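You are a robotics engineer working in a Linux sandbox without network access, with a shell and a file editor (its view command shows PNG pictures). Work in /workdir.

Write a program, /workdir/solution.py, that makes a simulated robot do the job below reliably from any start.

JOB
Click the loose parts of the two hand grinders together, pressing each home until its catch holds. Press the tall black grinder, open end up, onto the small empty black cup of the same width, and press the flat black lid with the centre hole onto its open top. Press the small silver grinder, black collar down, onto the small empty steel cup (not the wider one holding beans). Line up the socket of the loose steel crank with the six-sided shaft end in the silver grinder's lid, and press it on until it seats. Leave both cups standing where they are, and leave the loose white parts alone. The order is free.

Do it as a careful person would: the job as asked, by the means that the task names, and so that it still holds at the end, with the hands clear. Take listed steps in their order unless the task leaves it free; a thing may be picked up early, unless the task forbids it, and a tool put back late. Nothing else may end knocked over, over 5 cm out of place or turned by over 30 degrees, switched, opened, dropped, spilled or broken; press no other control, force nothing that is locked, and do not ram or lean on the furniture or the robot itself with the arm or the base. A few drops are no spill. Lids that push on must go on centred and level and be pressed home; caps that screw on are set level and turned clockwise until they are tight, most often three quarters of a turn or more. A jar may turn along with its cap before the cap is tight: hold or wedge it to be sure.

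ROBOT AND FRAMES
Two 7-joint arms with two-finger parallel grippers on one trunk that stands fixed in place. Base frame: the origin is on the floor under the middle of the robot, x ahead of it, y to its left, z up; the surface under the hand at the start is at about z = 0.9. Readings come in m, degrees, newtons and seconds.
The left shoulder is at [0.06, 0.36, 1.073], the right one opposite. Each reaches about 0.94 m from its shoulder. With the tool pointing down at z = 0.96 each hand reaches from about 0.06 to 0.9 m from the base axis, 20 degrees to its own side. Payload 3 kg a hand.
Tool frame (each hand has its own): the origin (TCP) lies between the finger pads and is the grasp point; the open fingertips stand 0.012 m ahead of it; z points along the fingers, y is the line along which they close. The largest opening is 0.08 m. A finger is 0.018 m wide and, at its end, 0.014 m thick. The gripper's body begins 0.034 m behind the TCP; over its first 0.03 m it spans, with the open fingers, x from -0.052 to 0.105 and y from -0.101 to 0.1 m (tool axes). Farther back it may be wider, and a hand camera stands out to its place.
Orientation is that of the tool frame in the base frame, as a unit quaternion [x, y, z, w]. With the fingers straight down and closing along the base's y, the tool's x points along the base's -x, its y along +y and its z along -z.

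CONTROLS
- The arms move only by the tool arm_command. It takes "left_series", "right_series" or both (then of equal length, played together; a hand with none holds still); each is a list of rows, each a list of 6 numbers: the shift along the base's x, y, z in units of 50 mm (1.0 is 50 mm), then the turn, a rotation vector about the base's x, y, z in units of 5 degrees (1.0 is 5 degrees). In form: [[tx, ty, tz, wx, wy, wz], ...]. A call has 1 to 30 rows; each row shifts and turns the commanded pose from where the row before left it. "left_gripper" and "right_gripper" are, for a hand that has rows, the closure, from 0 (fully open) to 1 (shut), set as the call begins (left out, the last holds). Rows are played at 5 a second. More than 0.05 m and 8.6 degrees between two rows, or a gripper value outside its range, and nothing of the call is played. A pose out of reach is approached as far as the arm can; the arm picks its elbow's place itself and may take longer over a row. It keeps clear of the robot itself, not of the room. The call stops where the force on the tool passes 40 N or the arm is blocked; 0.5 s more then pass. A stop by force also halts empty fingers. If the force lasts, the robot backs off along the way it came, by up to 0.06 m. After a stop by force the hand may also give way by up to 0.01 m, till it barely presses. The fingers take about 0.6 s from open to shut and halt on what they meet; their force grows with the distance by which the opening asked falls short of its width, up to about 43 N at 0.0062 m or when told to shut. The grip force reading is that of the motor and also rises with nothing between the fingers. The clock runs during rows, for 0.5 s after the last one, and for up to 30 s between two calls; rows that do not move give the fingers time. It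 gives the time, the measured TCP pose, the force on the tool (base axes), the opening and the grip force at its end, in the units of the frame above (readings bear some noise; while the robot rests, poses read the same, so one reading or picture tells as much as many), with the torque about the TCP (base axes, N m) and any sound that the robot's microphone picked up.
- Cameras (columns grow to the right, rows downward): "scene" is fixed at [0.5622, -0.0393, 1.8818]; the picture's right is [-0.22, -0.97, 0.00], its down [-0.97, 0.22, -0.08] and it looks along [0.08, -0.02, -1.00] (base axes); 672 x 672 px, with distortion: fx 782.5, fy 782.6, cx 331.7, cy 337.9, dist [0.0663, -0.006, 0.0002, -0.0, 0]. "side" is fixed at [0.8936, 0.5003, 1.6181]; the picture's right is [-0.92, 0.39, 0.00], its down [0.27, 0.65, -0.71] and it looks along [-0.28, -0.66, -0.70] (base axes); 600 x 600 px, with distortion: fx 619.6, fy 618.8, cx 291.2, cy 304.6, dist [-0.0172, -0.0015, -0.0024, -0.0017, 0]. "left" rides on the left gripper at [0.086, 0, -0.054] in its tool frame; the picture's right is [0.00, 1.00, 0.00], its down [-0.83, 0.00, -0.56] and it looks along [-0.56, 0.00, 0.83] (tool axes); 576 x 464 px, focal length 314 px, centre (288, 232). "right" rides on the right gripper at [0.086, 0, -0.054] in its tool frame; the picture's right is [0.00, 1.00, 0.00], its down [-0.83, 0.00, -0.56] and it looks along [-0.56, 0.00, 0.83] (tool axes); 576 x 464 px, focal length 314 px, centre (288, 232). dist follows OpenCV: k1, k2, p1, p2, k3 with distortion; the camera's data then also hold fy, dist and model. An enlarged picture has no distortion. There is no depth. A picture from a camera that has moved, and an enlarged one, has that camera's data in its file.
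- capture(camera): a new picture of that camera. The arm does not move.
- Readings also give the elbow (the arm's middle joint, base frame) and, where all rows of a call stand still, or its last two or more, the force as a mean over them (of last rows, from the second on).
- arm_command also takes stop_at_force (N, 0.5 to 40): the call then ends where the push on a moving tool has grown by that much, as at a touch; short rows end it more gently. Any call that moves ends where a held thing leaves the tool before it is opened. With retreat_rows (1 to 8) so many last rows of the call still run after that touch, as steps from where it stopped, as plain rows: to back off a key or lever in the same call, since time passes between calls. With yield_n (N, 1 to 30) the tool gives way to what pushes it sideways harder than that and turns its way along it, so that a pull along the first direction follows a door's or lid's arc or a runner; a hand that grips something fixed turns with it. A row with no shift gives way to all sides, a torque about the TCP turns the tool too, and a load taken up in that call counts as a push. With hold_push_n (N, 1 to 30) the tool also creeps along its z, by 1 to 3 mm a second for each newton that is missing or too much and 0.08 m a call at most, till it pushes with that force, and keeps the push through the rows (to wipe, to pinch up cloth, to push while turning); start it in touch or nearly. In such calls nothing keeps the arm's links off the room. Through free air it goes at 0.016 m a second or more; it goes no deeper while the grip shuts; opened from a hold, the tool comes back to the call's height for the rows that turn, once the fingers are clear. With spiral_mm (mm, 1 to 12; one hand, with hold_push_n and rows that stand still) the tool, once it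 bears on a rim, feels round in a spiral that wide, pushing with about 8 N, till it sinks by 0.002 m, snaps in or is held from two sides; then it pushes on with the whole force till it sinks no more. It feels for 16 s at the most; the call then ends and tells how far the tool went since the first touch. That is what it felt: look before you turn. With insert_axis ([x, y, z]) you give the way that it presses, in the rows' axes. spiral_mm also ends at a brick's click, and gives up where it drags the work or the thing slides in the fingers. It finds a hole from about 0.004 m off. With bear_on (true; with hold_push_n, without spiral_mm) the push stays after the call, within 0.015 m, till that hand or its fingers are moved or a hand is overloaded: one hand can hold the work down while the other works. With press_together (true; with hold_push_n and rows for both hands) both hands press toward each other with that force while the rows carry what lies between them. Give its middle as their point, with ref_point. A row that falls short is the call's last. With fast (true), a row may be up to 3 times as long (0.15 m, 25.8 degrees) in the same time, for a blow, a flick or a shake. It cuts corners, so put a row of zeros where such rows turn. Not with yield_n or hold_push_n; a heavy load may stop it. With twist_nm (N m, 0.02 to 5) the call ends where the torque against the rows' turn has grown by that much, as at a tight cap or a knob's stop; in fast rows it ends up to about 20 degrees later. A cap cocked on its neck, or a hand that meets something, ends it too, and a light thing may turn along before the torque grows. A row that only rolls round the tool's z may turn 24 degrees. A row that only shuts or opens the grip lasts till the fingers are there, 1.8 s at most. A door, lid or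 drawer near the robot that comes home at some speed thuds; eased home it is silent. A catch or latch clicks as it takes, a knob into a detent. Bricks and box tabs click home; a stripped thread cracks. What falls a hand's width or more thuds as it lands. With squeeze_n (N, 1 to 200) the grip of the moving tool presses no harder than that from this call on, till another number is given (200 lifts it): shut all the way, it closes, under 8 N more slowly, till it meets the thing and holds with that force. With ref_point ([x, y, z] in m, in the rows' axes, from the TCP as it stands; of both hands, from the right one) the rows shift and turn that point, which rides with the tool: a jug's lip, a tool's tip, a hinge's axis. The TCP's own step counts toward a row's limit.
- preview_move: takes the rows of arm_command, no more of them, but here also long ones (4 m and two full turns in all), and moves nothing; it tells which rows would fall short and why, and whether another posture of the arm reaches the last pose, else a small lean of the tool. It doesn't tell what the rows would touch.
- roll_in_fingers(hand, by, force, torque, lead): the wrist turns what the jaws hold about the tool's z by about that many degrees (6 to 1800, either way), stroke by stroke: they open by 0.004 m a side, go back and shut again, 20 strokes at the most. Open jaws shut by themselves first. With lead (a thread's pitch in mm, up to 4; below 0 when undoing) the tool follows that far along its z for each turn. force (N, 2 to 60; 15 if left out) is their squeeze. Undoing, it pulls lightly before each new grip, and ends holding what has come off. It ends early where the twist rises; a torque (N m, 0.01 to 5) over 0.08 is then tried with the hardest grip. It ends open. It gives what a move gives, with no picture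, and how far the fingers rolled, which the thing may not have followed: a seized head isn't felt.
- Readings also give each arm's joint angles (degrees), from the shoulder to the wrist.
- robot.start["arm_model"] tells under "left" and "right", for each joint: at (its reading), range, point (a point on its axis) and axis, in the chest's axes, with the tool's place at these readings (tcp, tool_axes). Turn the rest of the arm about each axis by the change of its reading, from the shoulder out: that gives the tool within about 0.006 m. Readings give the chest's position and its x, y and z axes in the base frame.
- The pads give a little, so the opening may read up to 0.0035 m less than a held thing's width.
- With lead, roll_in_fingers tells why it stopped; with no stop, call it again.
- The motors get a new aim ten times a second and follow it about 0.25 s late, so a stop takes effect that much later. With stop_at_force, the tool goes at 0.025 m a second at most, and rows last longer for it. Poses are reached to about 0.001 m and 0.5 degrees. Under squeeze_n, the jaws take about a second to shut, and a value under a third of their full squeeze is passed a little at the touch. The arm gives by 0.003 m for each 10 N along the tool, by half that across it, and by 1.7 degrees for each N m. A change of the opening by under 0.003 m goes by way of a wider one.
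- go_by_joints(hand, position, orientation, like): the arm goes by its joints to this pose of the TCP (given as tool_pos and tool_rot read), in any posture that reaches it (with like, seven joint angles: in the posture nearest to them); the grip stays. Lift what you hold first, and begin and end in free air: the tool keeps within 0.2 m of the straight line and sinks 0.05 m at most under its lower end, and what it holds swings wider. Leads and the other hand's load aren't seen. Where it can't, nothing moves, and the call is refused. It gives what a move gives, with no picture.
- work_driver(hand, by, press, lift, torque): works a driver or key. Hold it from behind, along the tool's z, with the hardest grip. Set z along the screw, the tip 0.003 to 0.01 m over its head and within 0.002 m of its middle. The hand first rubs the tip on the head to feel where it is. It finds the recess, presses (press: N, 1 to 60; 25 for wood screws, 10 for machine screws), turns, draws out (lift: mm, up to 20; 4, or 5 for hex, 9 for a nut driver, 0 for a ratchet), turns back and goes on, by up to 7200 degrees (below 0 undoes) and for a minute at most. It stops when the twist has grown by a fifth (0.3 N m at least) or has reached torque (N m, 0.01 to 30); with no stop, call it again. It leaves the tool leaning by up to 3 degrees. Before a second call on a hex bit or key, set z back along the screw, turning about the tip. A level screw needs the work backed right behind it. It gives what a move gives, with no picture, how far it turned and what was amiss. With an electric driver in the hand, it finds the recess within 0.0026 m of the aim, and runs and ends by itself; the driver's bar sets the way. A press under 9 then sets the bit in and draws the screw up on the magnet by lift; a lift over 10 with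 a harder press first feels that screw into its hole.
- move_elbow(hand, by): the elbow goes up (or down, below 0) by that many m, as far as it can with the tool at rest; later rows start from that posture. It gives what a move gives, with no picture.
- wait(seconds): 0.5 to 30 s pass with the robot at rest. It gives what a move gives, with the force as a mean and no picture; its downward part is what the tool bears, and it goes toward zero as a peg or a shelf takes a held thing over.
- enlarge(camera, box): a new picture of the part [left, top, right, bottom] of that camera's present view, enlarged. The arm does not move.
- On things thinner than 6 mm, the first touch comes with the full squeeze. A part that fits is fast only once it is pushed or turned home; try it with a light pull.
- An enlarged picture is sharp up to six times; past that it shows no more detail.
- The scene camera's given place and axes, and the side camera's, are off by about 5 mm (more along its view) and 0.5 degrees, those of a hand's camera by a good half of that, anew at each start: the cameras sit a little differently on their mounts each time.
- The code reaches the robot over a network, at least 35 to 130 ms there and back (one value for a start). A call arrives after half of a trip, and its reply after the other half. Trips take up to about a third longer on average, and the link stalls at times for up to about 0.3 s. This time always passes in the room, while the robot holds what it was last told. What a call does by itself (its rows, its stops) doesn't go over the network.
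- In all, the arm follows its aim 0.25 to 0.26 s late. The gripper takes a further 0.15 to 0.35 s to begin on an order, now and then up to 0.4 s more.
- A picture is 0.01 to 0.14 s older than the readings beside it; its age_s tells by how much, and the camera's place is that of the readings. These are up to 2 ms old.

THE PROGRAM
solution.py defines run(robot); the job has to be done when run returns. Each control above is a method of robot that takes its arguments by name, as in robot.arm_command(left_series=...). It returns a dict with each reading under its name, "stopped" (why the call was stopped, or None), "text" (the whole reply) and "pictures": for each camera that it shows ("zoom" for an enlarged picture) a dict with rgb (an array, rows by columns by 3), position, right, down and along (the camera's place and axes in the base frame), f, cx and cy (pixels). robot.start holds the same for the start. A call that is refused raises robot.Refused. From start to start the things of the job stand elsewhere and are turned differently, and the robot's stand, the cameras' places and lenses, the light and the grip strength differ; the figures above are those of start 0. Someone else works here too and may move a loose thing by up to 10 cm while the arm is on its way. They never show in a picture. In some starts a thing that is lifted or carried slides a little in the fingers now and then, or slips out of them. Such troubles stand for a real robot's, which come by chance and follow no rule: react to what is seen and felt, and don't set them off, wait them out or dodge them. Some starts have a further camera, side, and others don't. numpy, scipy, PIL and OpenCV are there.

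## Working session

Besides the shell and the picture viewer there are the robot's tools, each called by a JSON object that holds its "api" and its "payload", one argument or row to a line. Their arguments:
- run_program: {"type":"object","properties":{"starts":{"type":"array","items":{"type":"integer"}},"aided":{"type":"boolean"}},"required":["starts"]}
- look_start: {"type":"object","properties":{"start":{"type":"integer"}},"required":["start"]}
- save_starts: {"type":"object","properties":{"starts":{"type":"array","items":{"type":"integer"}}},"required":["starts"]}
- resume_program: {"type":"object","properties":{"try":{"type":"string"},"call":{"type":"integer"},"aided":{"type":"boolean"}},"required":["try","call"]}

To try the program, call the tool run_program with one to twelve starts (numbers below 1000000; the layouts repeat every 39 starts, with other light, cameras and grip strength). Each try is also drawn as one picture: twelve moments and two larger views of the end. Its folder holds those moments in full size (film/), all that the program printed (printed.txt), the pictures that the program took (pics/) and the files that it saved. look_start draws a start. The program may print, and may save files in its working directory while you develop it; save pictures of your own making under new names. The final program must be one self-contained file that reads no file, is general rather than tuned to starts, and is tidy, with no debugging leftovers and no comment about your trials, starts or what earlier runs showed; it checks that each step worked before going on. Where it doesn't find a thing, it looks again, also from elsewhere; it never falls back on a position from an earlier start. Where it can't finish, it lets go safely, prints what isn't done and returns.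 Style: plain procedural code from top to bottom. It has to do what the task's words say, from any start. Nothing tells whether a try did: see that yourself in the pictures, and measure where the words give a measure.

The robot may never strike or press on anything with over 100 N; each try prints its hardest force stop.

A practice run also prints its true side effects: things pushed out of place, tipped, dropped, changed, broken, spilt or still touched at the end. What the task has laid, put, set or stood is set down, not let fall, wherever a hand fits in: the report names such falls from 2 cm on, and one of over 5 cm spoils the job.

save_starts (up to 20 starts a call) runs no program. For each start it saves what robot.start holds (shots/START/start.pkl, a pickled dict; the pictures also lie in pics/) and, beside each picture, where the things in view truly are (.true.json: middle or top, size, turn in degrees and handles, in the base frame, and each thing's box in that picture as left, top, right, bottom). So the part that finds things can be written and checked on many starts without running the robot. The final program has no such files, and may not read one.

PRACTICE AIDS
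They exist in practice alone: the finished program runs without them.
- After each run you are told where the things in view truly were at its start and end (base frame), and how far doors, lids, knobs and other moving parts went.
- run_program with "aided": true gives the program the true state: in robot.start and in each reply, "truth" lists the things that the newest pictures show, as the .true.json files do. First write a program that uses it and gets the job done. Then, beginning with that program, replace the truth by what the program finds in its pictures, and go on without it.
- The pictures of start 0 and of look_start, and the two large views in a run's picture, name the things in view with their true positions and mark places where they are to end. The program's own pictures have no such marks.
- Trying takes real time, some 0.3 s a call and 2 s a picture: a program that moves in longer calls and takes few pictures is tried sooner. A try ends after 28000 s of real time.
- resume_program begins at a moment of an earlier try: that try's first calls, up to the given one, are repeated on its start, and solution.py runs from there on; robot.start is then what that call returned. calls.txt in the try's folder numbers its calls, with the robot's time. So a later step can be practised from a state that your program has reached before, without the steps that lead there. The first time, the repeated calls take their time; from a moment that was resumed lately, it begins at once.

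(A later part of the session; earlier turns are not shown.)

```bash
cd /workdir; cat src/b_see.py
```

```text
# ---------------------------------------------------------------- pictures

def mounted(view, mount):
    """Place and axes of the camera of a view; a hand camera's follow from the tool and its mount."""
    if view["hand"] is None:
        return view["position"], np.array([view["right"], view["down"], view["along"]]).T
    place, axes = view["tool"]
    tilt = Rotation.from_rotvec(mount[3:]).as_matrix()
    return place + axes @ (CAMERA_PLACE + mount[:3]), axes @ tilt @ CAMERA_AXES


def camera_of(view):
    return mounted(view, state["mount"].get(view["hand"]))


def project(view, points):
    """Pixels (column, row) at which the points show; those behind the camera land far outside."""
    place, axes = camera_of(view)
    local = (np.asarray(points) - place) @ axes
    flat = local[..., :2] / np.maximum(local[..., 2:], 1e-4)
    if view.get("dist") is not None:
        square = np.minimum((flat ** 2).sum(-1, keepdims=True), 1)
        flat = flat * (1 + view["dist"][0] * square + view["dist"][1] * square ** 2)
    return flat * [view["f"], view.get("fy", view["f"])] + [view["cx"] - 0.5, view["cy"] - 0.5]


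def onto_plane(view, pixels, height, camera=None):
    """Where the sight lines through the pixels of a hand camera meet a level plane."""
    place, axes = camera or camera_of(view)
    flat = (pixels - [view["cx"] - 0.5, view["cy"] - 0.5]) / view["f"]
    rays = np.c_[flat, np.ones(len(flat))] @ axes.T
    return place + rays * (height - place[2]) / rays[:, 2:]


def as_view(reply, picture, hand):
    state["truth"] = reply.get("truth")  #DBG
    listen(reply)
    view = dict(picture, hand=hand, tool=tool_pose(hand) if hand else None)
    keep(view)  #DBG
    return with_maps(view)


def with_maps(view):
    """Add brightness, greyness (high on steel, below zero on wood) and woodiness to a view."""
    red, green, blue = cv2.split(cv2.GaussianBlur(view["rgb"].astype(np.float32), (0, 0), 0.8))
    view["light"] = (red + green + blue) / 3
    view["grey"] = blue - 0.55 * red
    view["wood"] = (red - blue) / (red + 25)
    view["edges"] = edge_field(view["rgb"])
    return view


def capture(robot, camera):
    reply = robot.capture(camera=camera)
    return as_view(reply, reply["pictures"][camera], camera if camera in HANDS else None)


def close_up(robot, hand, points, margin):
    """An enlarged picture from the hand's camera that takes in the points and a margin round them."""
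    points = (np.reshape(points, (-1, 1, 3)) + margin * np.vstack([np.eye(3), -np.eye(3)])).reshape(-1, 3)
    plain = dict(state["lens"][hand], hand=hand, tool=tool_pose(hand))
    size = np.array(plain["rgb"].shape[1::-1], float)
    pixels = np.clip(project(plain, points), 0, size)
    half = size / 2 * np.clip((np.ptp(pixels, axis=0) / size).max(), 1 / 6, 0.95)
    middle = np.clip((pixels.min(0) + pixels.max(0)) / 2, half, size - half)
    reply = robot.enlarge(camera=hand, box=[float(edge) for edge in np.r_[middle - half, middle + half]])
    return as_view(reply, reply["pictures"]["zoom"], hand)


def close_up_of(robot, hand, outline, place, axes, margin):
    """An enlarged picture of a thing that is thought to have that pose."""
    eye = (camera_of({"hand": hand, "tool": tool_pose(hand)})[0] - place) @ axes
    return close_up(robot, hand, place + outline(eye)[:, 0] @ axes.T, margin)


def sample(image, pixels):
    """The image's values at the pixels, NaN outside of it."""
    return ndimage.map_coordinates(image, [pixels[..., 1], pixels[..., 0]], order=1, cval=np.nan)


def edges_across(view, image, points, outward, span):
    """Per point, the pixel within span along outward where the image falls most, and that fall."""
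    start = project(view, points)
    way = project(view, points + 0.0005 * outward) - start
    scale = np.linalg.norm(way, axis=1, keepdims=True) / 0.0005
    reach = np.maximum(span * scale, 2.5)
    steps = np.arange(-reach.max() - 3, reach.max() + 3, 0.25)
    lines = start[:, None] + steps[:, None] * (way / scale / 0.0005)[:, None]
    fall = -4 * np.nan_to_num(ndimage.gaussian_filter1d(sample(image, lines), 3, axis=1, order=1))
    fall[np.abs(steps) > reach] = 0
    best = fall.argmax(1)
    return lines[np.arange(len(best)), best], fall.max(1)


# ---------------------------------------------------------------- fitting outlines

def edge_field(rgb):
    """Per pixel, twice the angle of the edge there as a vector, of length near 1 on any clear edge."""
    image = cv2.GaussianBlur(np.sqrt(rgb.astype(np.float32) + 10), (0, 0), 0.9)
    field = -((cv2.Sobel(image, cv2.CV_32F, 1, 0) + 1j * cv2.Sobel(image, cv2.CV_32F, 0, 1)) ** 2).sum(2)
    strength = np.abs(field)
    floor = 8 * np.median(strength) + 0.5
    field = field / np.sqrt((strength + floor) * (cv2.dilate(strength, np.ones((5, 5))) + floor))
    return np.dstack([field.real, field.imag]).astype(np.float32)


def ring_edges(radius, height, count=48, eye=None):
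    """Edges (point, direction) round the z axis; with an eye, those on the wall that it faces."""
    outward = circle([0, 0, 0], 1, count)
    edges = np.stack([radius * outward + height * UP, np.cross(UP, outward)], 1)
    return edges if eye is None else edges[outward @ eye > radius + 0.15 * np.linalg.norm(eye[:2])]


def line_edges(corners, step):
    """Edges (point, direction) along straight lines through the corners."""
    edges = []
    for start, end in zip(np.array(corners), np.array(corners[1:])):
        length = np.linalg.norm(end - start)
        count = max(1, round(length / step))
        edges += [[start + (end - start) * (index + 0.5) / count, (end - start) / length] for index in range(count)]
    return np.array(edges)


def wall_edges(radius, low, high, eye, step=0.004):
    """The two straight outlines of a round wall, as the eye sees them."""
    ahead, aside = np.arctan2(eye[1], eye[0]), np.arccos(radius / max(np.linalg.norm(eye[:2]), radius))
    feet = [radius * np.array([np.cos(angle), np.sin(angle), 0]) for angle in (ahead - aside, ahead + aside)]
    return np.vstack([line_edges([foot + low * UP, foot + high * UP], step) for foot in feet])


def top_edges(name):
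    return np.vstack([ring_edges(radius, 0, 40) for radius in TOP_RINGS[name]])


def hexagon_edges(eye):
    """The shaft's end, with a corner on the x axis."""
    return line_edges(circle([0, 0, 0], SHAFT_CORNER, 6)[[0, 1, 2, 3, 4, 5, 0]], 0.0007)


def crank_profile(eye):
    """The crank's edges for an eye beside it."""
    near = np.vstack([CRANK_SIDE[2:], [0.1, 0.0071, 0.0073]]) * [1, np.sign(eye[1]), 1]
    edges = [line_edges(near, 0.004), line_edges(near - 0.0022 * UP, 0.004),
             wall_edges(SOCKET_RADIUS, -SOCKET_END, -0.004, eye, 0.002),
             ring_edges(SOCKET_RADIUS, -SOCKET_END, 18, eye)]
    length, _, height = KNOB_SIZE / 2
    knob = [wall_edges(length, 0.002 - height, height - 0.002, eye - KNOB, 0.003)]
    knob += [line_edges([[x, near[0, 1], end] for x in (0.004 - length, length - 0.004)], 0.003) for end in (-height, height)]
    return np.vstack(edges + [np.vstack(knob) + [KNOB, np.zeros(3)]])


def crank_edges(eye):
    if eye[2] < 0.65 * abs(eye[1]) and abs(eye[1]) > 0.5 * abs(eye[0] - 0.05):
        return crank_profile(eye)
    sides = np.vstack([(CRANK_SIDE * [1, -1, 1])[::-1], CRANK_SIDE])
    edges = [ring_edges(CAP_RADIUS, 0, 40), line_edges(sides[5:-5], 0.001), line_edges(sides[:6], 0.003),
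             line_edges(sides[-6:], 0.003)]
    if eye[2] < -1.4 * eye[0]:   # from behind, the socket shows under the head, and from lower still the knob's ends
        edges += [wall_edges(SOCKET_RADIUS, 0.0005 - SOCKET_END, -0.0085, eye, 0.0007),
                  ring_edges(SOCKET_RADIUS, -SOCKET_END, 48, eye)]
        edges += [line_edges([end * [1, -1, 1], end], 0.001) for end in CRANK_RIDGES[:1 + 2 * (eye[2] < -0.3 * eye[0])]]
    edges = np.vstack(edges)
    sight = (edges[:, 0] - eye) / np.linalg.norm(edges[:, 0] - eye, axis=1, keepdims=True)
    return edges[np.abs((sight * edges[:, 1]).sum(1)) < 0.98]


def edges_of(name, eye):
    """The edges that the eye sees of a thing, in the thing's frame."""
    if name == "crank":
        return crank_edges(eye)
    edges = [ring_edges(radius, -depth, 64, eye) for radius, depth in SIDE_RINGS.get(name, ())]
    if "grinder" in name:
        return np.vstack(edges + [wall_edges(RADIUS, -RISE[name], -0.03, eye), ring_edges(RADIUS, 0, 64, eye)])
    return np.vstack(edges + [top_edges(name)])


def edge_scores(view, field, edges, places, axes):
    """For each pose, how well the edges lie on edges of the picture, from -1 to 1."""
    points, ways = (edges[:, part] @ axes.transpose(0, 2, 1) for part in (0, 1))
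    pixels = project(view, places[:, None] + points)
    way = (project(view, places[:, None] + points + 0.0005 * ways) - pixels) @ [1, 1j]
    way = (way / (np.abs(way) + 1e-9)) ** 2
    seen = cv2.remap(field, np.clip(pixels, -9, 9999).astype(np.float32), None, cv2.INTER_LINEAR)
    return (seen[..., 0] * way.real + seen[..., 1] * way.imag).mean(1)


def fit_outline(views, outline, place, axes, spread, frame=np.eye(3)):
    """The pose at which the outline fits the views best, its score, and the score of the pose given.

    outline(eye) gives a thing's edges in its own frame. The search covers spread: three
    shifts and three turns about the thing's origin, both in the axes of the frame.
    """
    random, spread = np.random.default_rng(0), np.array(spread, float)
    eyes = [(camera_of(view)[0] - place) @ axes for view in views]
    outlines = [outline(eye) for eye in eyes]
    fields = {blur: [cv2.GaussianBlur(view["edges"], (0, 0), 0.3 + blur * view["f"] / np.linalg.norm(eye))
                     for view, eye in zip(views, eyes)] for blur in (0.0008, 0.0004, 0.0002, 0.0)}

    def poses(trials):
        change = trials * spread
        turns = Rotation.from_rotvec(change[:, 3:] @ frame.T, degrees=True).as_matrix()
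        return place + change[:, :3] @ frame.T, turns @ axes

    def worth(trials, blur):
        scores = np.mean([edge_scores(*one, *poses(trials)) for one in zip(views, fields[blur], outlines)], 0)
        return scores * (1 - 0.01 * (trials ** 2).sum(1))

    def refined(trials):
        for blur in np.repeat(list(fields), 5):
            best = trials[np.argsort(-worth(trials, blur))[:20]]
            first, second, third = best[random.integers(0, len(best), (3, 150))]
            noise = random.normal(0, 1, (150, 6)) * (0.002 + 20 * blur) * random.uniform(0, 2, (150, 1))
            trials = np.vstack([best, first + 0.7 * (second - third) + noise * (spread > 0)])
        return best[0]

    found = [np.zeros(6), refined(random.normal(0, 0.05, (200, 6)) * (spread > 0))]
    trials = random.uniform(-1, 1, (5000, 6)) * (spread > 0)
    trials[3000:] *= random.choice([0.07, 1], (2000, 6))
    trials = trials[np.argsort(-worth(trials, max(fields)))]
    while len(found) < 6 and len(trials):
        near = np.linalg.norm((trials - trials[0]) * spread / np.repeat([0.0025, 6], 3), axis=1) < 1
        found.append(refined(trials[near]))
        trials = trials[~near]
    scores = worth(np.array(found), 0.0)
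    places, turns = poses(np.array(found))
    return places[scores.argmax()], turns[scores.argmax()], scores.max(), scores[0]


# ---------------------------------------------------------------- measuring round tops

def trace_rim(view, name, guess, search):
    """Pixels on the outline of the round top that is within search of the guess, or None."""
    place = fit_outline([view], lambda eye: top_edges(name), guess, np.eye(3), [search, search, 0, 0, 0, 0])[0]
    fit = np.r_[place[:2], RADIUS]
    outward = circle([0, 0, 0], 1)
    for span in (0.0018, 0.001, 0.0006):
        pixels, fall = edges_across(view, view["grey"], np.r_[fit[:2], guess[2]] + fit[2] * outward, outward, span)
        flat = onto_plane(view, pixels, guess[2])[:, :2]

        def misses(fit):
            return (np.linalg.norm(flat - fit[:2], axis=1) - fit[2]) * (fall > 1.5)

        fit = least_squares(misses, fit, loss="cauchy", f_scale=0.0001, x_scale=0.001).x
    good = (fall > 1.5) & (np.abs(misses(fit)) < 0.0002)
    print("   rim", view.get("id"), (fit * 1000).round(2), good.mean().round(2))  #DBG
    return pixels[good] if good.mean() > 0.55 and abs(fit[2] - RADIUS) < 0.0018 else None


def rim_misses(traces, rim, mount=None):
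    """How far the traced pixels lie off a level circle (x, y, z, radius), as the cameras see it."""
    misses = []
    for view, pixels in traces:
        camera = camera_of(view) if mount is None else mounted(view, mount)
        out = onto_plane(view, pixels, rim[2], camera) - rim[:3]
        sight = (rim[:3] - camera[0]) / np.linalg.norm(rim[:3] - camera[0])
        away = np.linalg.norm(out, axis=1)
        misses.append((away - rim[3]) * np.sqrt(1 - (out @ sight / away) ** 2) / np.sqrt(len(pixels)))
    return np.concatenate(misses)


def viewpoints(hand, spot, size=0):
    """Tool poses, in reach and in free air, from which the camera sees past the fingers to a thing of that size."""
    columns, held, found = obstacles(), state["held"][hand], []
    sights = [(0.15, 44), (0.17, 34), (0.2, 20), (0.24, 36)] if not held else [(0.17, 34), (0.2, 20), (0.22, 12)]
    for distance, angle in sights:
        sight = np.array([-np.sin(np.radians(angle)), 0, np.cos(np.radians(angle))])
        if distance * np.radians(56 - angle) < size or (held and hides(held["balls"], sight)):
            continue
        for axes in [attitude(bearing(hand, spot) + heading, lean)
                     for heading in range(-180, 180, 20) for lean in range(-45, 31, 15)]:
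            along = axes @ sight
            place = spot - distance * along - axes @ CAMERA_PLACE
            if -along[2] < 0.6 or not in_reach(hand, place, axes):
                continue
            line = np.c_[spot + 0.01 * UP - np.linspace(0.05 + size, distance, 8)[:, None] * along, np.full(8, 0.024)]
            load = placed(held["balls"], place, axes) if held else np.zeros((0, 4))
            if (clearance(hand, place, axes, columns, load=held and held["balls"]) > 0.02
                    and gaps_to(columns, line).min() > 0 and (load[:, 2] - load[:, 3] > state["table"] + 0.02).all()):
                found.append({"pose": (place, axes), "sight": along, "distance": distance, "angle": angle,
                              "slant": np.degrees(np.arccos(min(1, -along[2]))), "angles": tool_angles(hand, place, axes)})
    return found


def hides(balls, sight):
    """Whether the balls, in the tool frame, cover what the hand's camera sees in that direction."""
    centres = balls[:, :3] - CAMERA_PLACE
    distances = np.linalg.norm(centres, axis=1)
    return (np.arccos(centres @ sight / distances) < balls[:, 3] / distances + 0.13).any()


def best_viewpoints(hand, spot, heading, size=0):
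    """A steep viewpoint, and a second one from another side near the heading the hand will need."""
    found = viewpoints(hand, spot, size)
    if not found:
        raise RuntimeError("no viewpoint is in reach")
    first = min(found, key=lambda one: (one["slant"] + 200 * one["distance"] + 0.05 * abs(one["angles"][0] - heading)
                                        + 5 * whim()))

    def cost(one):
        apart = np.degrees(np.arccos(np.clip(one["sight"] @ first["sight"], -1, 1)))
        return (3 * max(0, 28 - apart) + 0.5 * one["slant"] + 200 * one["distance"]
                + 0.3 * abs(one["angles"][0] - heading) + 5 * whim())

    return [first, min(found, key=cost)]


def look_at_rim(robot, hand, name, viewpoint, guess, search):
    travel(robot, hand, *viewpoint["pose"], exact=False)
    view = close_up(robot, hand, circle(guess, RADIUS, 12), search + 0.004)
    pixels = trace_rim(view, name, guess, search)
    if pixels is None:
        return None
    flat = onto_plane(view, pixels, guess[2])
    fit = least_squares(lambda fit: np.linalg.norm(flat[:, :2] - fit[:2], axis=1) - fit[2],
                        np.r_[guess[:2], RADIUS], x_scale=0.001).x
    guess[:2] = fit[:2]
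    return view, pixels


def doubt(name, complaint):
    """Forget a thing's place, so that the next search prefers another; return the error to raise."""
    state["doubts"].append((name, state["things"].pop(name)["place"]))
    return RuntimeError(f"the {name} {complaint}")


def bare_tops():
    """The round things whose tops show."""
    hidden = [SEAT[part] for part in SEAT.keys() - state["loose"] - {"crank"}]
    return [name for name in SHADE if name not in hidden]


def standing_height(name):
    """How high over the table a thing's origin is, be it loose or home on its seat."""
    return standing_height(SEAT[name]) + RISE[name] if name in SEAT.keys() - state["loose"] else HEIGHT[name]


def measure_top(robot, hand, name, heading):
    """Measure the middle of a thing's round top from two sides; raises if it is not there."""
    thing = state["things"][name]
    guess, traces = thing["place"].copy(), []
    for viewpoint in best_viewpoints(hand, guess, heading):
        traces.append(look_at_rim(robot, hand, name, viewpoint, guess, 0.004 if traces else 0.015))
        if traces[-1] is None:
            raise doubt(name, "is not where it was seen")
    fit = least_squares(lambda rim: rim_misses(traces, rim), np.r_[guess, RADIUS], x_scale=0.001)
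    print("   top", name, (fit.x * 1000).round(2), (np.linalg.norm(fit.fun) * 1000).round(3))  #DBG
    if np.linalg.norm(fit.fun) > 0.0006 or abs(fit.x[3] - RADIUS) > 0.0008 or abs(fit.x[2] - guess[2]) > 0.003:
        raise doubt(name, "does not look as it should")
    state["tables"].append(fit.x[2] - standing_height(name))
    state["table"] = np.median(state["tables"])
    thing["place"] = np.r_[fit.x[:2], state["table"] + standing_height(name)]
    return [view for view, _ in traces]


def measure_shaft(views):
    """Find how the six-sided shaft end in the silver grinder's lid is turned."""
    thing = state["things"]["silver grinder"]
    _, thing["axes"], score, _ = fit_outline(views, hexagon_edges, thing["place"] - SHAFT_DEPTH * UP, np.eye(3),
                                             [0.0005, 0.0005, 0, 0, 0, 31])
    print("   shaft", Rotation.from_matrix(thing["axes"]).as_rotvec(degrees=True)[2].round(1), round(score, 2), [t["yaw"] for t in state["truth"] or [] if t["name"] == "small coffee grinder"])  #DBG
    if score < 0.3:
        raise RuntimeError("the shaft end does not show clearly")


def measure_lying(robot, hand, name, guesses, heading):
    """Look from two sides at a part that lies in about one of these poses; say whether it does, and note which."""
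    def outline(eye):
        return edges_of(name, eye)

    points = np.vstack([placed(balls_of(name), *guess)[:, :3] for guess in guesses])
    views = []
    for viewpoint in best_viewpoints(hand, points.mean(0), heading, 0.05):
        travel(robot, hand, *viewpoint["pose"], exact=False)
        views.append(close_up(robot, hand, points, 0.035))
    fits = []
    for place, axes in guesses:
        for shift in (-0.015, 0, 0.015):
            ahead = shift * axes[:, 0 if name == "crank" else 2] * [1, 1, 0]
            fits.append(fit_outline(views, outline, place + ahead, axes, [0.012, 0.012, 0, 0, 0, 12]))
    place, axes, _, _ = max(fits, key=lambda fit: fit[2])
    place, axes, score, _ = fit_outline(views, outline, place, axes, [0.002, 0.002, 0.002, 0, 0, 1])
    print("   lying", name, views[0]["id"], (place * 1000).round(2), (np.degrees(np.arctan2(*axes[1::-1, 0 if name == "crank" else 2])).round(1), axes[2].round(1).tolist()), round(score, 2), np.round(sorted(fit[2] for fit in fits)[::-1][:7], 2))  #DBG
    if score > 0.45:
        state["things"][name] = {"place": place, "axes": axes}
    return score > 0.45


def calibrate(robot, hand):
    """Find how the camera truly sits on the hand, from views all round a thing's round top."""
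    if hand in state["calibrated"]:
        return
    options = {name: [one for one in viewpoints(hand, state["things"][name]["place"]) if one["slant"] < 46]
               for name in bare_tops() if name in state["things"] and not is_fallen(name)
               and (name != SEAT["crank"] or "crank" in state["loose"])}
    name = max(options, key=lambda name: len(options[name]) * (1 + 0.3 * whim()), default=None)
    if name is None or len(options[name]) < 7:
        raise RuntimeError("no round top can be seen from all sides")
    guess, found = state["things"][name]["place"].copy(), options[name]
    traits = np.array([np.r_[one["pose"][1].ravel(), one["angle"] / 30, one["distance"] / 0.1] for one in found])
    chosen = [0]
    while len(chosen) < 7:
        chosen.append(np.linalg.norm(traits[:, None] - traits[chosen], axis=2).min(1).argmax())
    traces = []
    for viewpoint in sorted((found[index] for index in chosen), key=lambda one: WRIST_SIGN[hand] * one["angles"][0]):
        traces.append(look_at_rim(robot, hand, name, viewpoint, guess, 0.012 if any(traces) else 0.02))
    traces = [one for one in traces if one]
    if len(traces) < 6:
        raise doubt(name, "is not where it was seen")
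    weights = np.repeat([0.0001 / 0.003, 0.0001 / 0.005], 3)
    fit = least_squares(lambda x: np.r_[rim_misses(traces, x[:4], x[4:]), x[4:] * weights],
                        np.r_[guess, RADIUS, np.zeros(6)], x_scale=0.001)
    print("   cal", hand, name, (fit.x * 1000).round(2), (np.linalg.norm(fit.fun) * 1000).round(3))  #DBG
    if np.linalg.norm(fit.fun) > 0.0007 or abs(fit.x[3] - RADIUS) > 0.0008:
        raise RuntimeError(f"the views of the {name} do not agree")
    state["mount"][hand] = fit.x[4:]
    state["calibrated"].add(hand)
    state["things"][name]["place"] = fit.x[:3]


def level_grid(low, high, height, cell):
    """Points on a level plane; x grows along the columns and y down the rows."""
    x, y = np.meshgrid(np.arange(low[0], high[0], cell), np.arange(low[1], high[1], cell))
    return np.stack([x, y, np.full_like(x, height)], -1)
```

```bash
cd /workdir; cat src/c_find.py
```

```text
# ---------------------------------------------------------------- searching the table

def lay(view, image, cells):
    """What the image shows at each cell of a grid; zero where it is out of view."""
    return cv2.remap(image, np.clip(project(view, cells), -9, 9999).astype(np.float32), None, cv2.INTER_LINEAR)


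def disc(radius):
    reach = np.arange(-int(radius), int(radius) + 1)
    return (np.hypot(*np.meshgrid(reach, reach)) <= radius).astype(np.uint8)


def slack(view):
    """How far from its true place a thing on the table may show in the view."""
    return 0.011 if view["hand"] is None else 0.0015 if view["hand"] in state["calibrated"] else 0.0045


def with_masks(view):
    """Add to a view where the fingers leave it free, where it shows bare wood, and its brightness against the wood's."""
    rows, columns = view["wood"].shape
    view["free"] = np.ones((rows, columns), np.float32)
    if view["hand"]:
        view["free"][round(0.69 * rows):, np.abs(np.arange(columns) - view["cx"]) > 0.19 * columns] = 0
    if "hidden" in view:
        view["free"][round(0.69 * rows):] = view["free"][pixels_of(view, view["hidden"])] = 0
    wood = view["wood"] * view["free"] > 0.35
    if wood.mean() < 0.02:
        return None
    view["bare"] = view["free"] * (view["wood"] > 0.55 * np.median(view["wood"][wood]))
    view["shade"] = view["light"] / np.median(view["light"][wood])
    return view


def table_outline(views):
    """The sides of the table's top as far as it has been seen, as rows (outward normal, offset)."""
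    wide = (np.subtract(AREA[0], 0.2), np.add(AREA[1], 0.4))
    cells = level_grid(*wide, state["table"], COARSE)
    bare, free = np.sum([lay(view, np.dstack([view["bare"], view["free"]]), cells) for view in views], 0).transpose(2, 0, 1)
    wood = ndimage.binary_opening((bare > 0.6 * free) & (bare > 1.5), disc(3))
    return ConvexHull(cells[wood][:, :2]).equations


def ring_map(views, height):
    """Per cell of the plane at that height: how well a round top shows there, and how bright it is."""
    offsets = np.arange(-RADIUS - FINE, RADIUS + 1.5 * FINE, FINE)
    offsets = (offsets - offsets.mean()) + 1j * (offsets - offsets.mean())[:, None]
    ring = np.exp(-((np.abs(offsets) - RADIUS + 0.0005) / FINE) ** 2)
    kernel = -ring / ring.sum() * np.exp(2j * np.angle(offsets))
    inside = disc(0.75 * RADIUS / FINE).astype(np.float32)
    cells = level_grid(*AREA, state["table"] + height, FINE)
    score, shade, count = 0, 0, 0
    for view in views:
        seen = lay(view, np.dstack([view["edges"], view["shade"], view["free"]]), cells)
        field = seen[..., 0] + 1j * seen[..., 1]
        along_y, along_x = np.gradient((project(view, cells) @ [1, 1j]).astype(np.complex64))
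        across = np.conj(1j * np.sqrt(field))
        field = -np.abs(field) * np.exp(2j * np.arctan2((across * along_y).real, (across * along_x).real))
        fit = cv2.filter2D(field.real, -1, kernel.real) + cv2.filter2D(field.imag, -1, kernel.imag)
        shows = cv2.filter2D(seen[..., 3], -1, inside / inside.sum()) > 0.95
        score = score + shows * cv2.dilate(fit, disc(slack(view) / FINE))
        shade = shade + shows * cv2.filter2D(seen[..., 2], -1, inside / inside.sum())
        count = count + shows
    return cv2.GaussianBlur(score / (count + 1), (0, 0), 1), shade / np.maximum(count, 1)


def hidden_spots(views):
    """The spots over the table through which no view sees bare wood, as far as they rest on the table."""
    masks = [cv2.erode(np.dstack([view["bare"], view["free"]]), disc(1 + 400 * slack(view))) for view in views]
    heights = state["table"] + np.arange(COARSE / 2, TALLEST, COARSE)
    spots, hidden = np.array([level_grid(*AREA, height, COARSE) for height in heights]), [False]
    for cells in spots:
        bare, seen = np.sum([lay(view, mask, cells) * over_table(view, cells)[..., None]
                             for view, mask in zip(views, masks)], 0).transpose(2, 0, 1)
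        hidden.append((bare < 0.2 * seen + 0.1) & ((seen > 1.5) | hidden[-1]))
    hidden = np.array(hidden[1:])
    low = hidden & (spots[..., 2] < state["table"] + 0.06)
    return spots[ndimage.binary_propagation(low, mask=low | ndimage.binary_opening(hidden, np.ones((1, 3, 3))))]


def over_table(view, spots):
    """Whether the view has the table behind the spots."""
    eye = camera_of(view)[0]
    return from_edge(eye + (spots - eye) * (eye[2] - state["table"]) / (eye[2] - spots[..., 2:])) > 0.01


def pixels_of(view, balls):
    """Where in the view the balls show."""
    mask, eye = np.zeros(view["wood"].shape, np.uint8), camera_of(view)[0]
    for ball in balls:
        radius = 1.3 * (ball[3] + slack(view)) * view["f"] / np.linalg.norm(ball[:3] - eye)
        cv2.circle(mask, np.clip(project(view, ball[:3]), -999, 9999).astype(int).tolist(), round(radius), 1, -1)
    return mask > 0


def height_map(views):
    """How high things stand on each cell: at most as high as is hidden, and about as high as the views prove.

    What hides the wood on a line of sight is at least as high as the lowest hidden spot on that line.
    """
    spots = hidden_spots(views)
    known = [ball for name, thing in state["things"].items()
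             for ball in placed(balls_of(name), thing["place"], thing["axes"])]
    heights, proven = spots[:, 2] - state["table"], np.zeros(len(spots))
    for view in views:
        size = np.array(view["bare"].shape) - 1
        pixels = tuple(np.clip(project(view, spots)[:, ::-1].round(), 0, size).astype(int).T)
        lowest = np.full(view["bare"].shape, TALLEST, np.float32)
        np.minimum.at(lowest, pixels, heights)
        thing = cv2.erode(view["free"] - view["bare"], disc(2), borderValue=0) * ~pixels_of(view, known)
        proven = np.maximum(proven, (cv2.erode(lowest, disc(5)) * thing)[pixels] * over_table(view, spots))
    most, least = np.zeros((2, *level_grid(*AREA, 0, COARSE).shape[:2]), np.float32)
    cells = tuple(((spots[:, :2] - AREA[0]) / COARSE).round().astype(int).T[::-1])
    np.maximum.at(most, cells, heights + COARSE / 2)
    np.maximum.at(least, cells, proven)
    return np.minimum(most, 1.4 * cv2.dilate(least, disc(0.03 / COARSE)) + 0.025)


def unexplained(heights):
    """The height map without the things whose places are known."""
    columns, cells = obstacles(), level_grid(*AREA, 0, COARSE)
    aside = np.linalg.norm(cells[..., None, :2] - columns[:, :2], axis=3) - columns[:, 2]
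    return heights * (aside.min(2, initial=1) > 0.012)


def rests_of(name):
    """The ways in which a part can lie along the table's x: its axes and its origin's height."""
    if name == "crank":
        return [(turn("y", CRANK_PITCH), HEIGHT[name])] + [(turn("YX", [-2.5, roll]), 0.0067) for roll in (-89, 89)]
    return [(turn("y", 90), RADIUS)] if "grinder" in name else []


def footprint_matches(name, covered):
    """The poses of rest at which the part's footprint best matches the covered cells of the table; the best first."""
    offsets, matches = level_grid([-25 * COARSE] * 2, [25.5 * COARSE] * 2, 0, COARSE), []
    for rest, height in rests_of(name):
        cells = level_grid(*AREA, state["table"] + height, COARSE)
        for axes in [turn("z", heading) @ rest for heading in range(0, 360, 6)]:
            balls = placed(balls_of(name), np.zeros(3), axes)
            aside = (np.linalg.norm(offsets[..., None, :2] - balls[:, :2], axis=3) - balls[:, 3]).min(2)
            inside, around = aside < 0.002, np.abs(aside - 0.016) < 0.008
            match = cv2.filter2D(covered, -1, inside / inside.sum() - around / around.sum())
            for row, column in np.argwhere((match > 0.35) & (match == cv2.dilate(match, disc(4)))):
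                matches.append((match[row, column], cells[row, column], axes))
    poses = []
    for _, place, axes in sorted(matches, key=lambda match: -match[0]):
        if all(np.linalg.norm(place - other[0]) > 0.04 or angle_between(axes, other[1]) > 40 for other in poses):
            poses.append((place, axes))
    return poses


def find_lying(robot, name, covered):
    """Look closely at the likeliest of the covered patches till the part is found lying on one."""
    guesses = [guess for guess in footprint_matches(name, covered.astype(np.float32))
               if min(np.linalg.norm(guess[0] - shoulder) for shoulder in SHOULDER.values()) < 1]
    for _ in range(3):
        if not guesses:
            return
        middles = np.array([place + axes @ middle_of(name) for place, axes in guesses])
        near = np.linalg.norm(middles - middles[0], axis=1) < 0.04
        hand = HANDS[int(middles[0, 1] < 0)]
        park(robot, HANDS[hand == "left"])
        calibrate(robot, hand)
        poses = [guesses[index] for index in np.flatnonzero(near)[:8]]
        if viewpoints(hand, middles[0], 0.05) and measure_lying(robot, hand, name, poses, bearing(hand, middles[0])):
            return
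        guesses = [guesses[index] for index in np.flatnonzero(~near)]


def find_top(views, name, earlier):
    """Find the thing's round top and note its place, and that of all that is joined to it."""
    score, shade = ring_map(views, standing_height(name))
    cells = level_grid(*AREA, state["table"] + standing_height(name), FINE)
    score[(shade < SHADE[name][0]) | (shade > SHADE[name][1])] *= 0.5
    for other, thing in state["things"].items():
        score[np.linalg.norm((cells - thing["place"])[..., :2], axis=2) < 0.04 * (other != "crank")] = 0
    ranked = score.copy()
    for other, place in state["doubts"]:
        ranked[np.linalg.norm(cells - place, axis=2) < 0.02 * (other == name)] *= 0.8
    best = np.unravel_index(np.argmax(ranked * (score > 0.3)), score.shape)
    print("   found", name, cells[best].round(3), score[best].round(2), shade[best].round(2))  #DBG
    if score[best] <= 0.3:
        return
    for part in stack_of(name):
        thing = earlier.get(part)
        if not thing or np.linalg.norm(thing["place"][:2] - cells[best][:2]) > 0.008 or thing["axes"][2, 2] < 0.5:
            thing = {"place": np.r_[cells[best][:2], state["table"] + standing_height(part)],
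                     "axes": thing["axes"] if thing and part == "crank" else np.eye(3)}
        state["things"][part] = thing


def stack_of(name):
    """The thing and all that is joined to it."""
    stack = {name}
    for part in 2 * list(SEAT.keys() - state["loose"]):
        if stack & {part, SEAT[part]}:
            stack |= {part, SEAT[part]}
    return stack


def map_room(heights):
    """Note for every spot over the table how far it is from what the height map shows."""
    levels = np.arange(0, TALLEST + 0.12, COARSE)[:, None, None]
    free = levels >= heights * ndimage.binary_opening(heights > 0, np.ones((2, 2)))
    free[0, 0, 0] = False
    state["room"] = (ndimage.distance_transform_edt(free) - 0.5) * COARSE


def look_from(robot, hand, poses):
    views = []
    for place, axes in poses:
        place = place + 0.01 * whim() * state["random"].uniform(-1, 1, 3) * [1, 1, 0]
        travel(robot, hand, within_reach(hand, place, axes), axes, exact=False)
        views.append(capture(robot, hand))
    return views


def survey(robot):
    """Find the things of the job, however they lie, and map what else stands on the table."""
    for hand in HANDS:
        if np.linalg.norm(tool_pose(hand)[0][:2] - SHOULDER[hand][:2]) > 0.34:
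            rise(robot, hand)
    for hand in HANDS:
        park(robot, hand)
    views = [capture(robot, camera) for camera in state["lens"] if camera not in HANDS]
    for hand, side in zip(HANDS, (1, -1)):
        set_jaws(robot, hand, 0.08)
        views += look_from(robot, hand, [(np.array([x, side * y, state["table"] + 0.345]), attitude(side * heading, lean))
                                         for x, y, heading, lean in LOOKOUTS])
        park(robot, hand)
    views = [view for view in map(with_masks, views) if view]
    state["outline"] = table_outline(views)
    earlier, state["things"] = state["things"], {}
    for name in bare_tops():
        find_top(views, name, earlier)
    heights = unexplained(height_map(views))
    map_room(heights)
    for name in ("black grinder", "silver grinder", "crank"):
        if name in state["loose"] and name not in state["things"]:
            find_lying(robot, name, (heights > 0) & ~state["clutter"])
            heights = unexplained(heights)
            map_room(heights)
    if len(state["things"]) == len(HEIGHT):
        state["clutter"] = heights > 0


def follow_seat(robot, hand):
    """Look for the seat of the held part round its last place; say whether it was found."""
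    name = SEAT[state["held"][hand]["name"]]
    rise(robot, hand)
    place = np.r_[tool_pose(hand)[0][:2], state["table"] + TALLEST + 0.06]
    axes = attitude(tool_angles(hand, *tool_pose(hand))[0], -10)
    views = look_from(robot, hand, [(place + axes @ [0, side, 0], axes) for side in (-0.07, 0, 0.07)])
    for view in views:
        view["hidden"] = placed(state["held"][hand]["balls"], *view["tool"])
    earlier = {part: state["things"].pop(part, None) for part in stack_of(name)}
    find_top([view for view in map(with_masks, views) if view], name, earlier)
    return name in state["things"]
```

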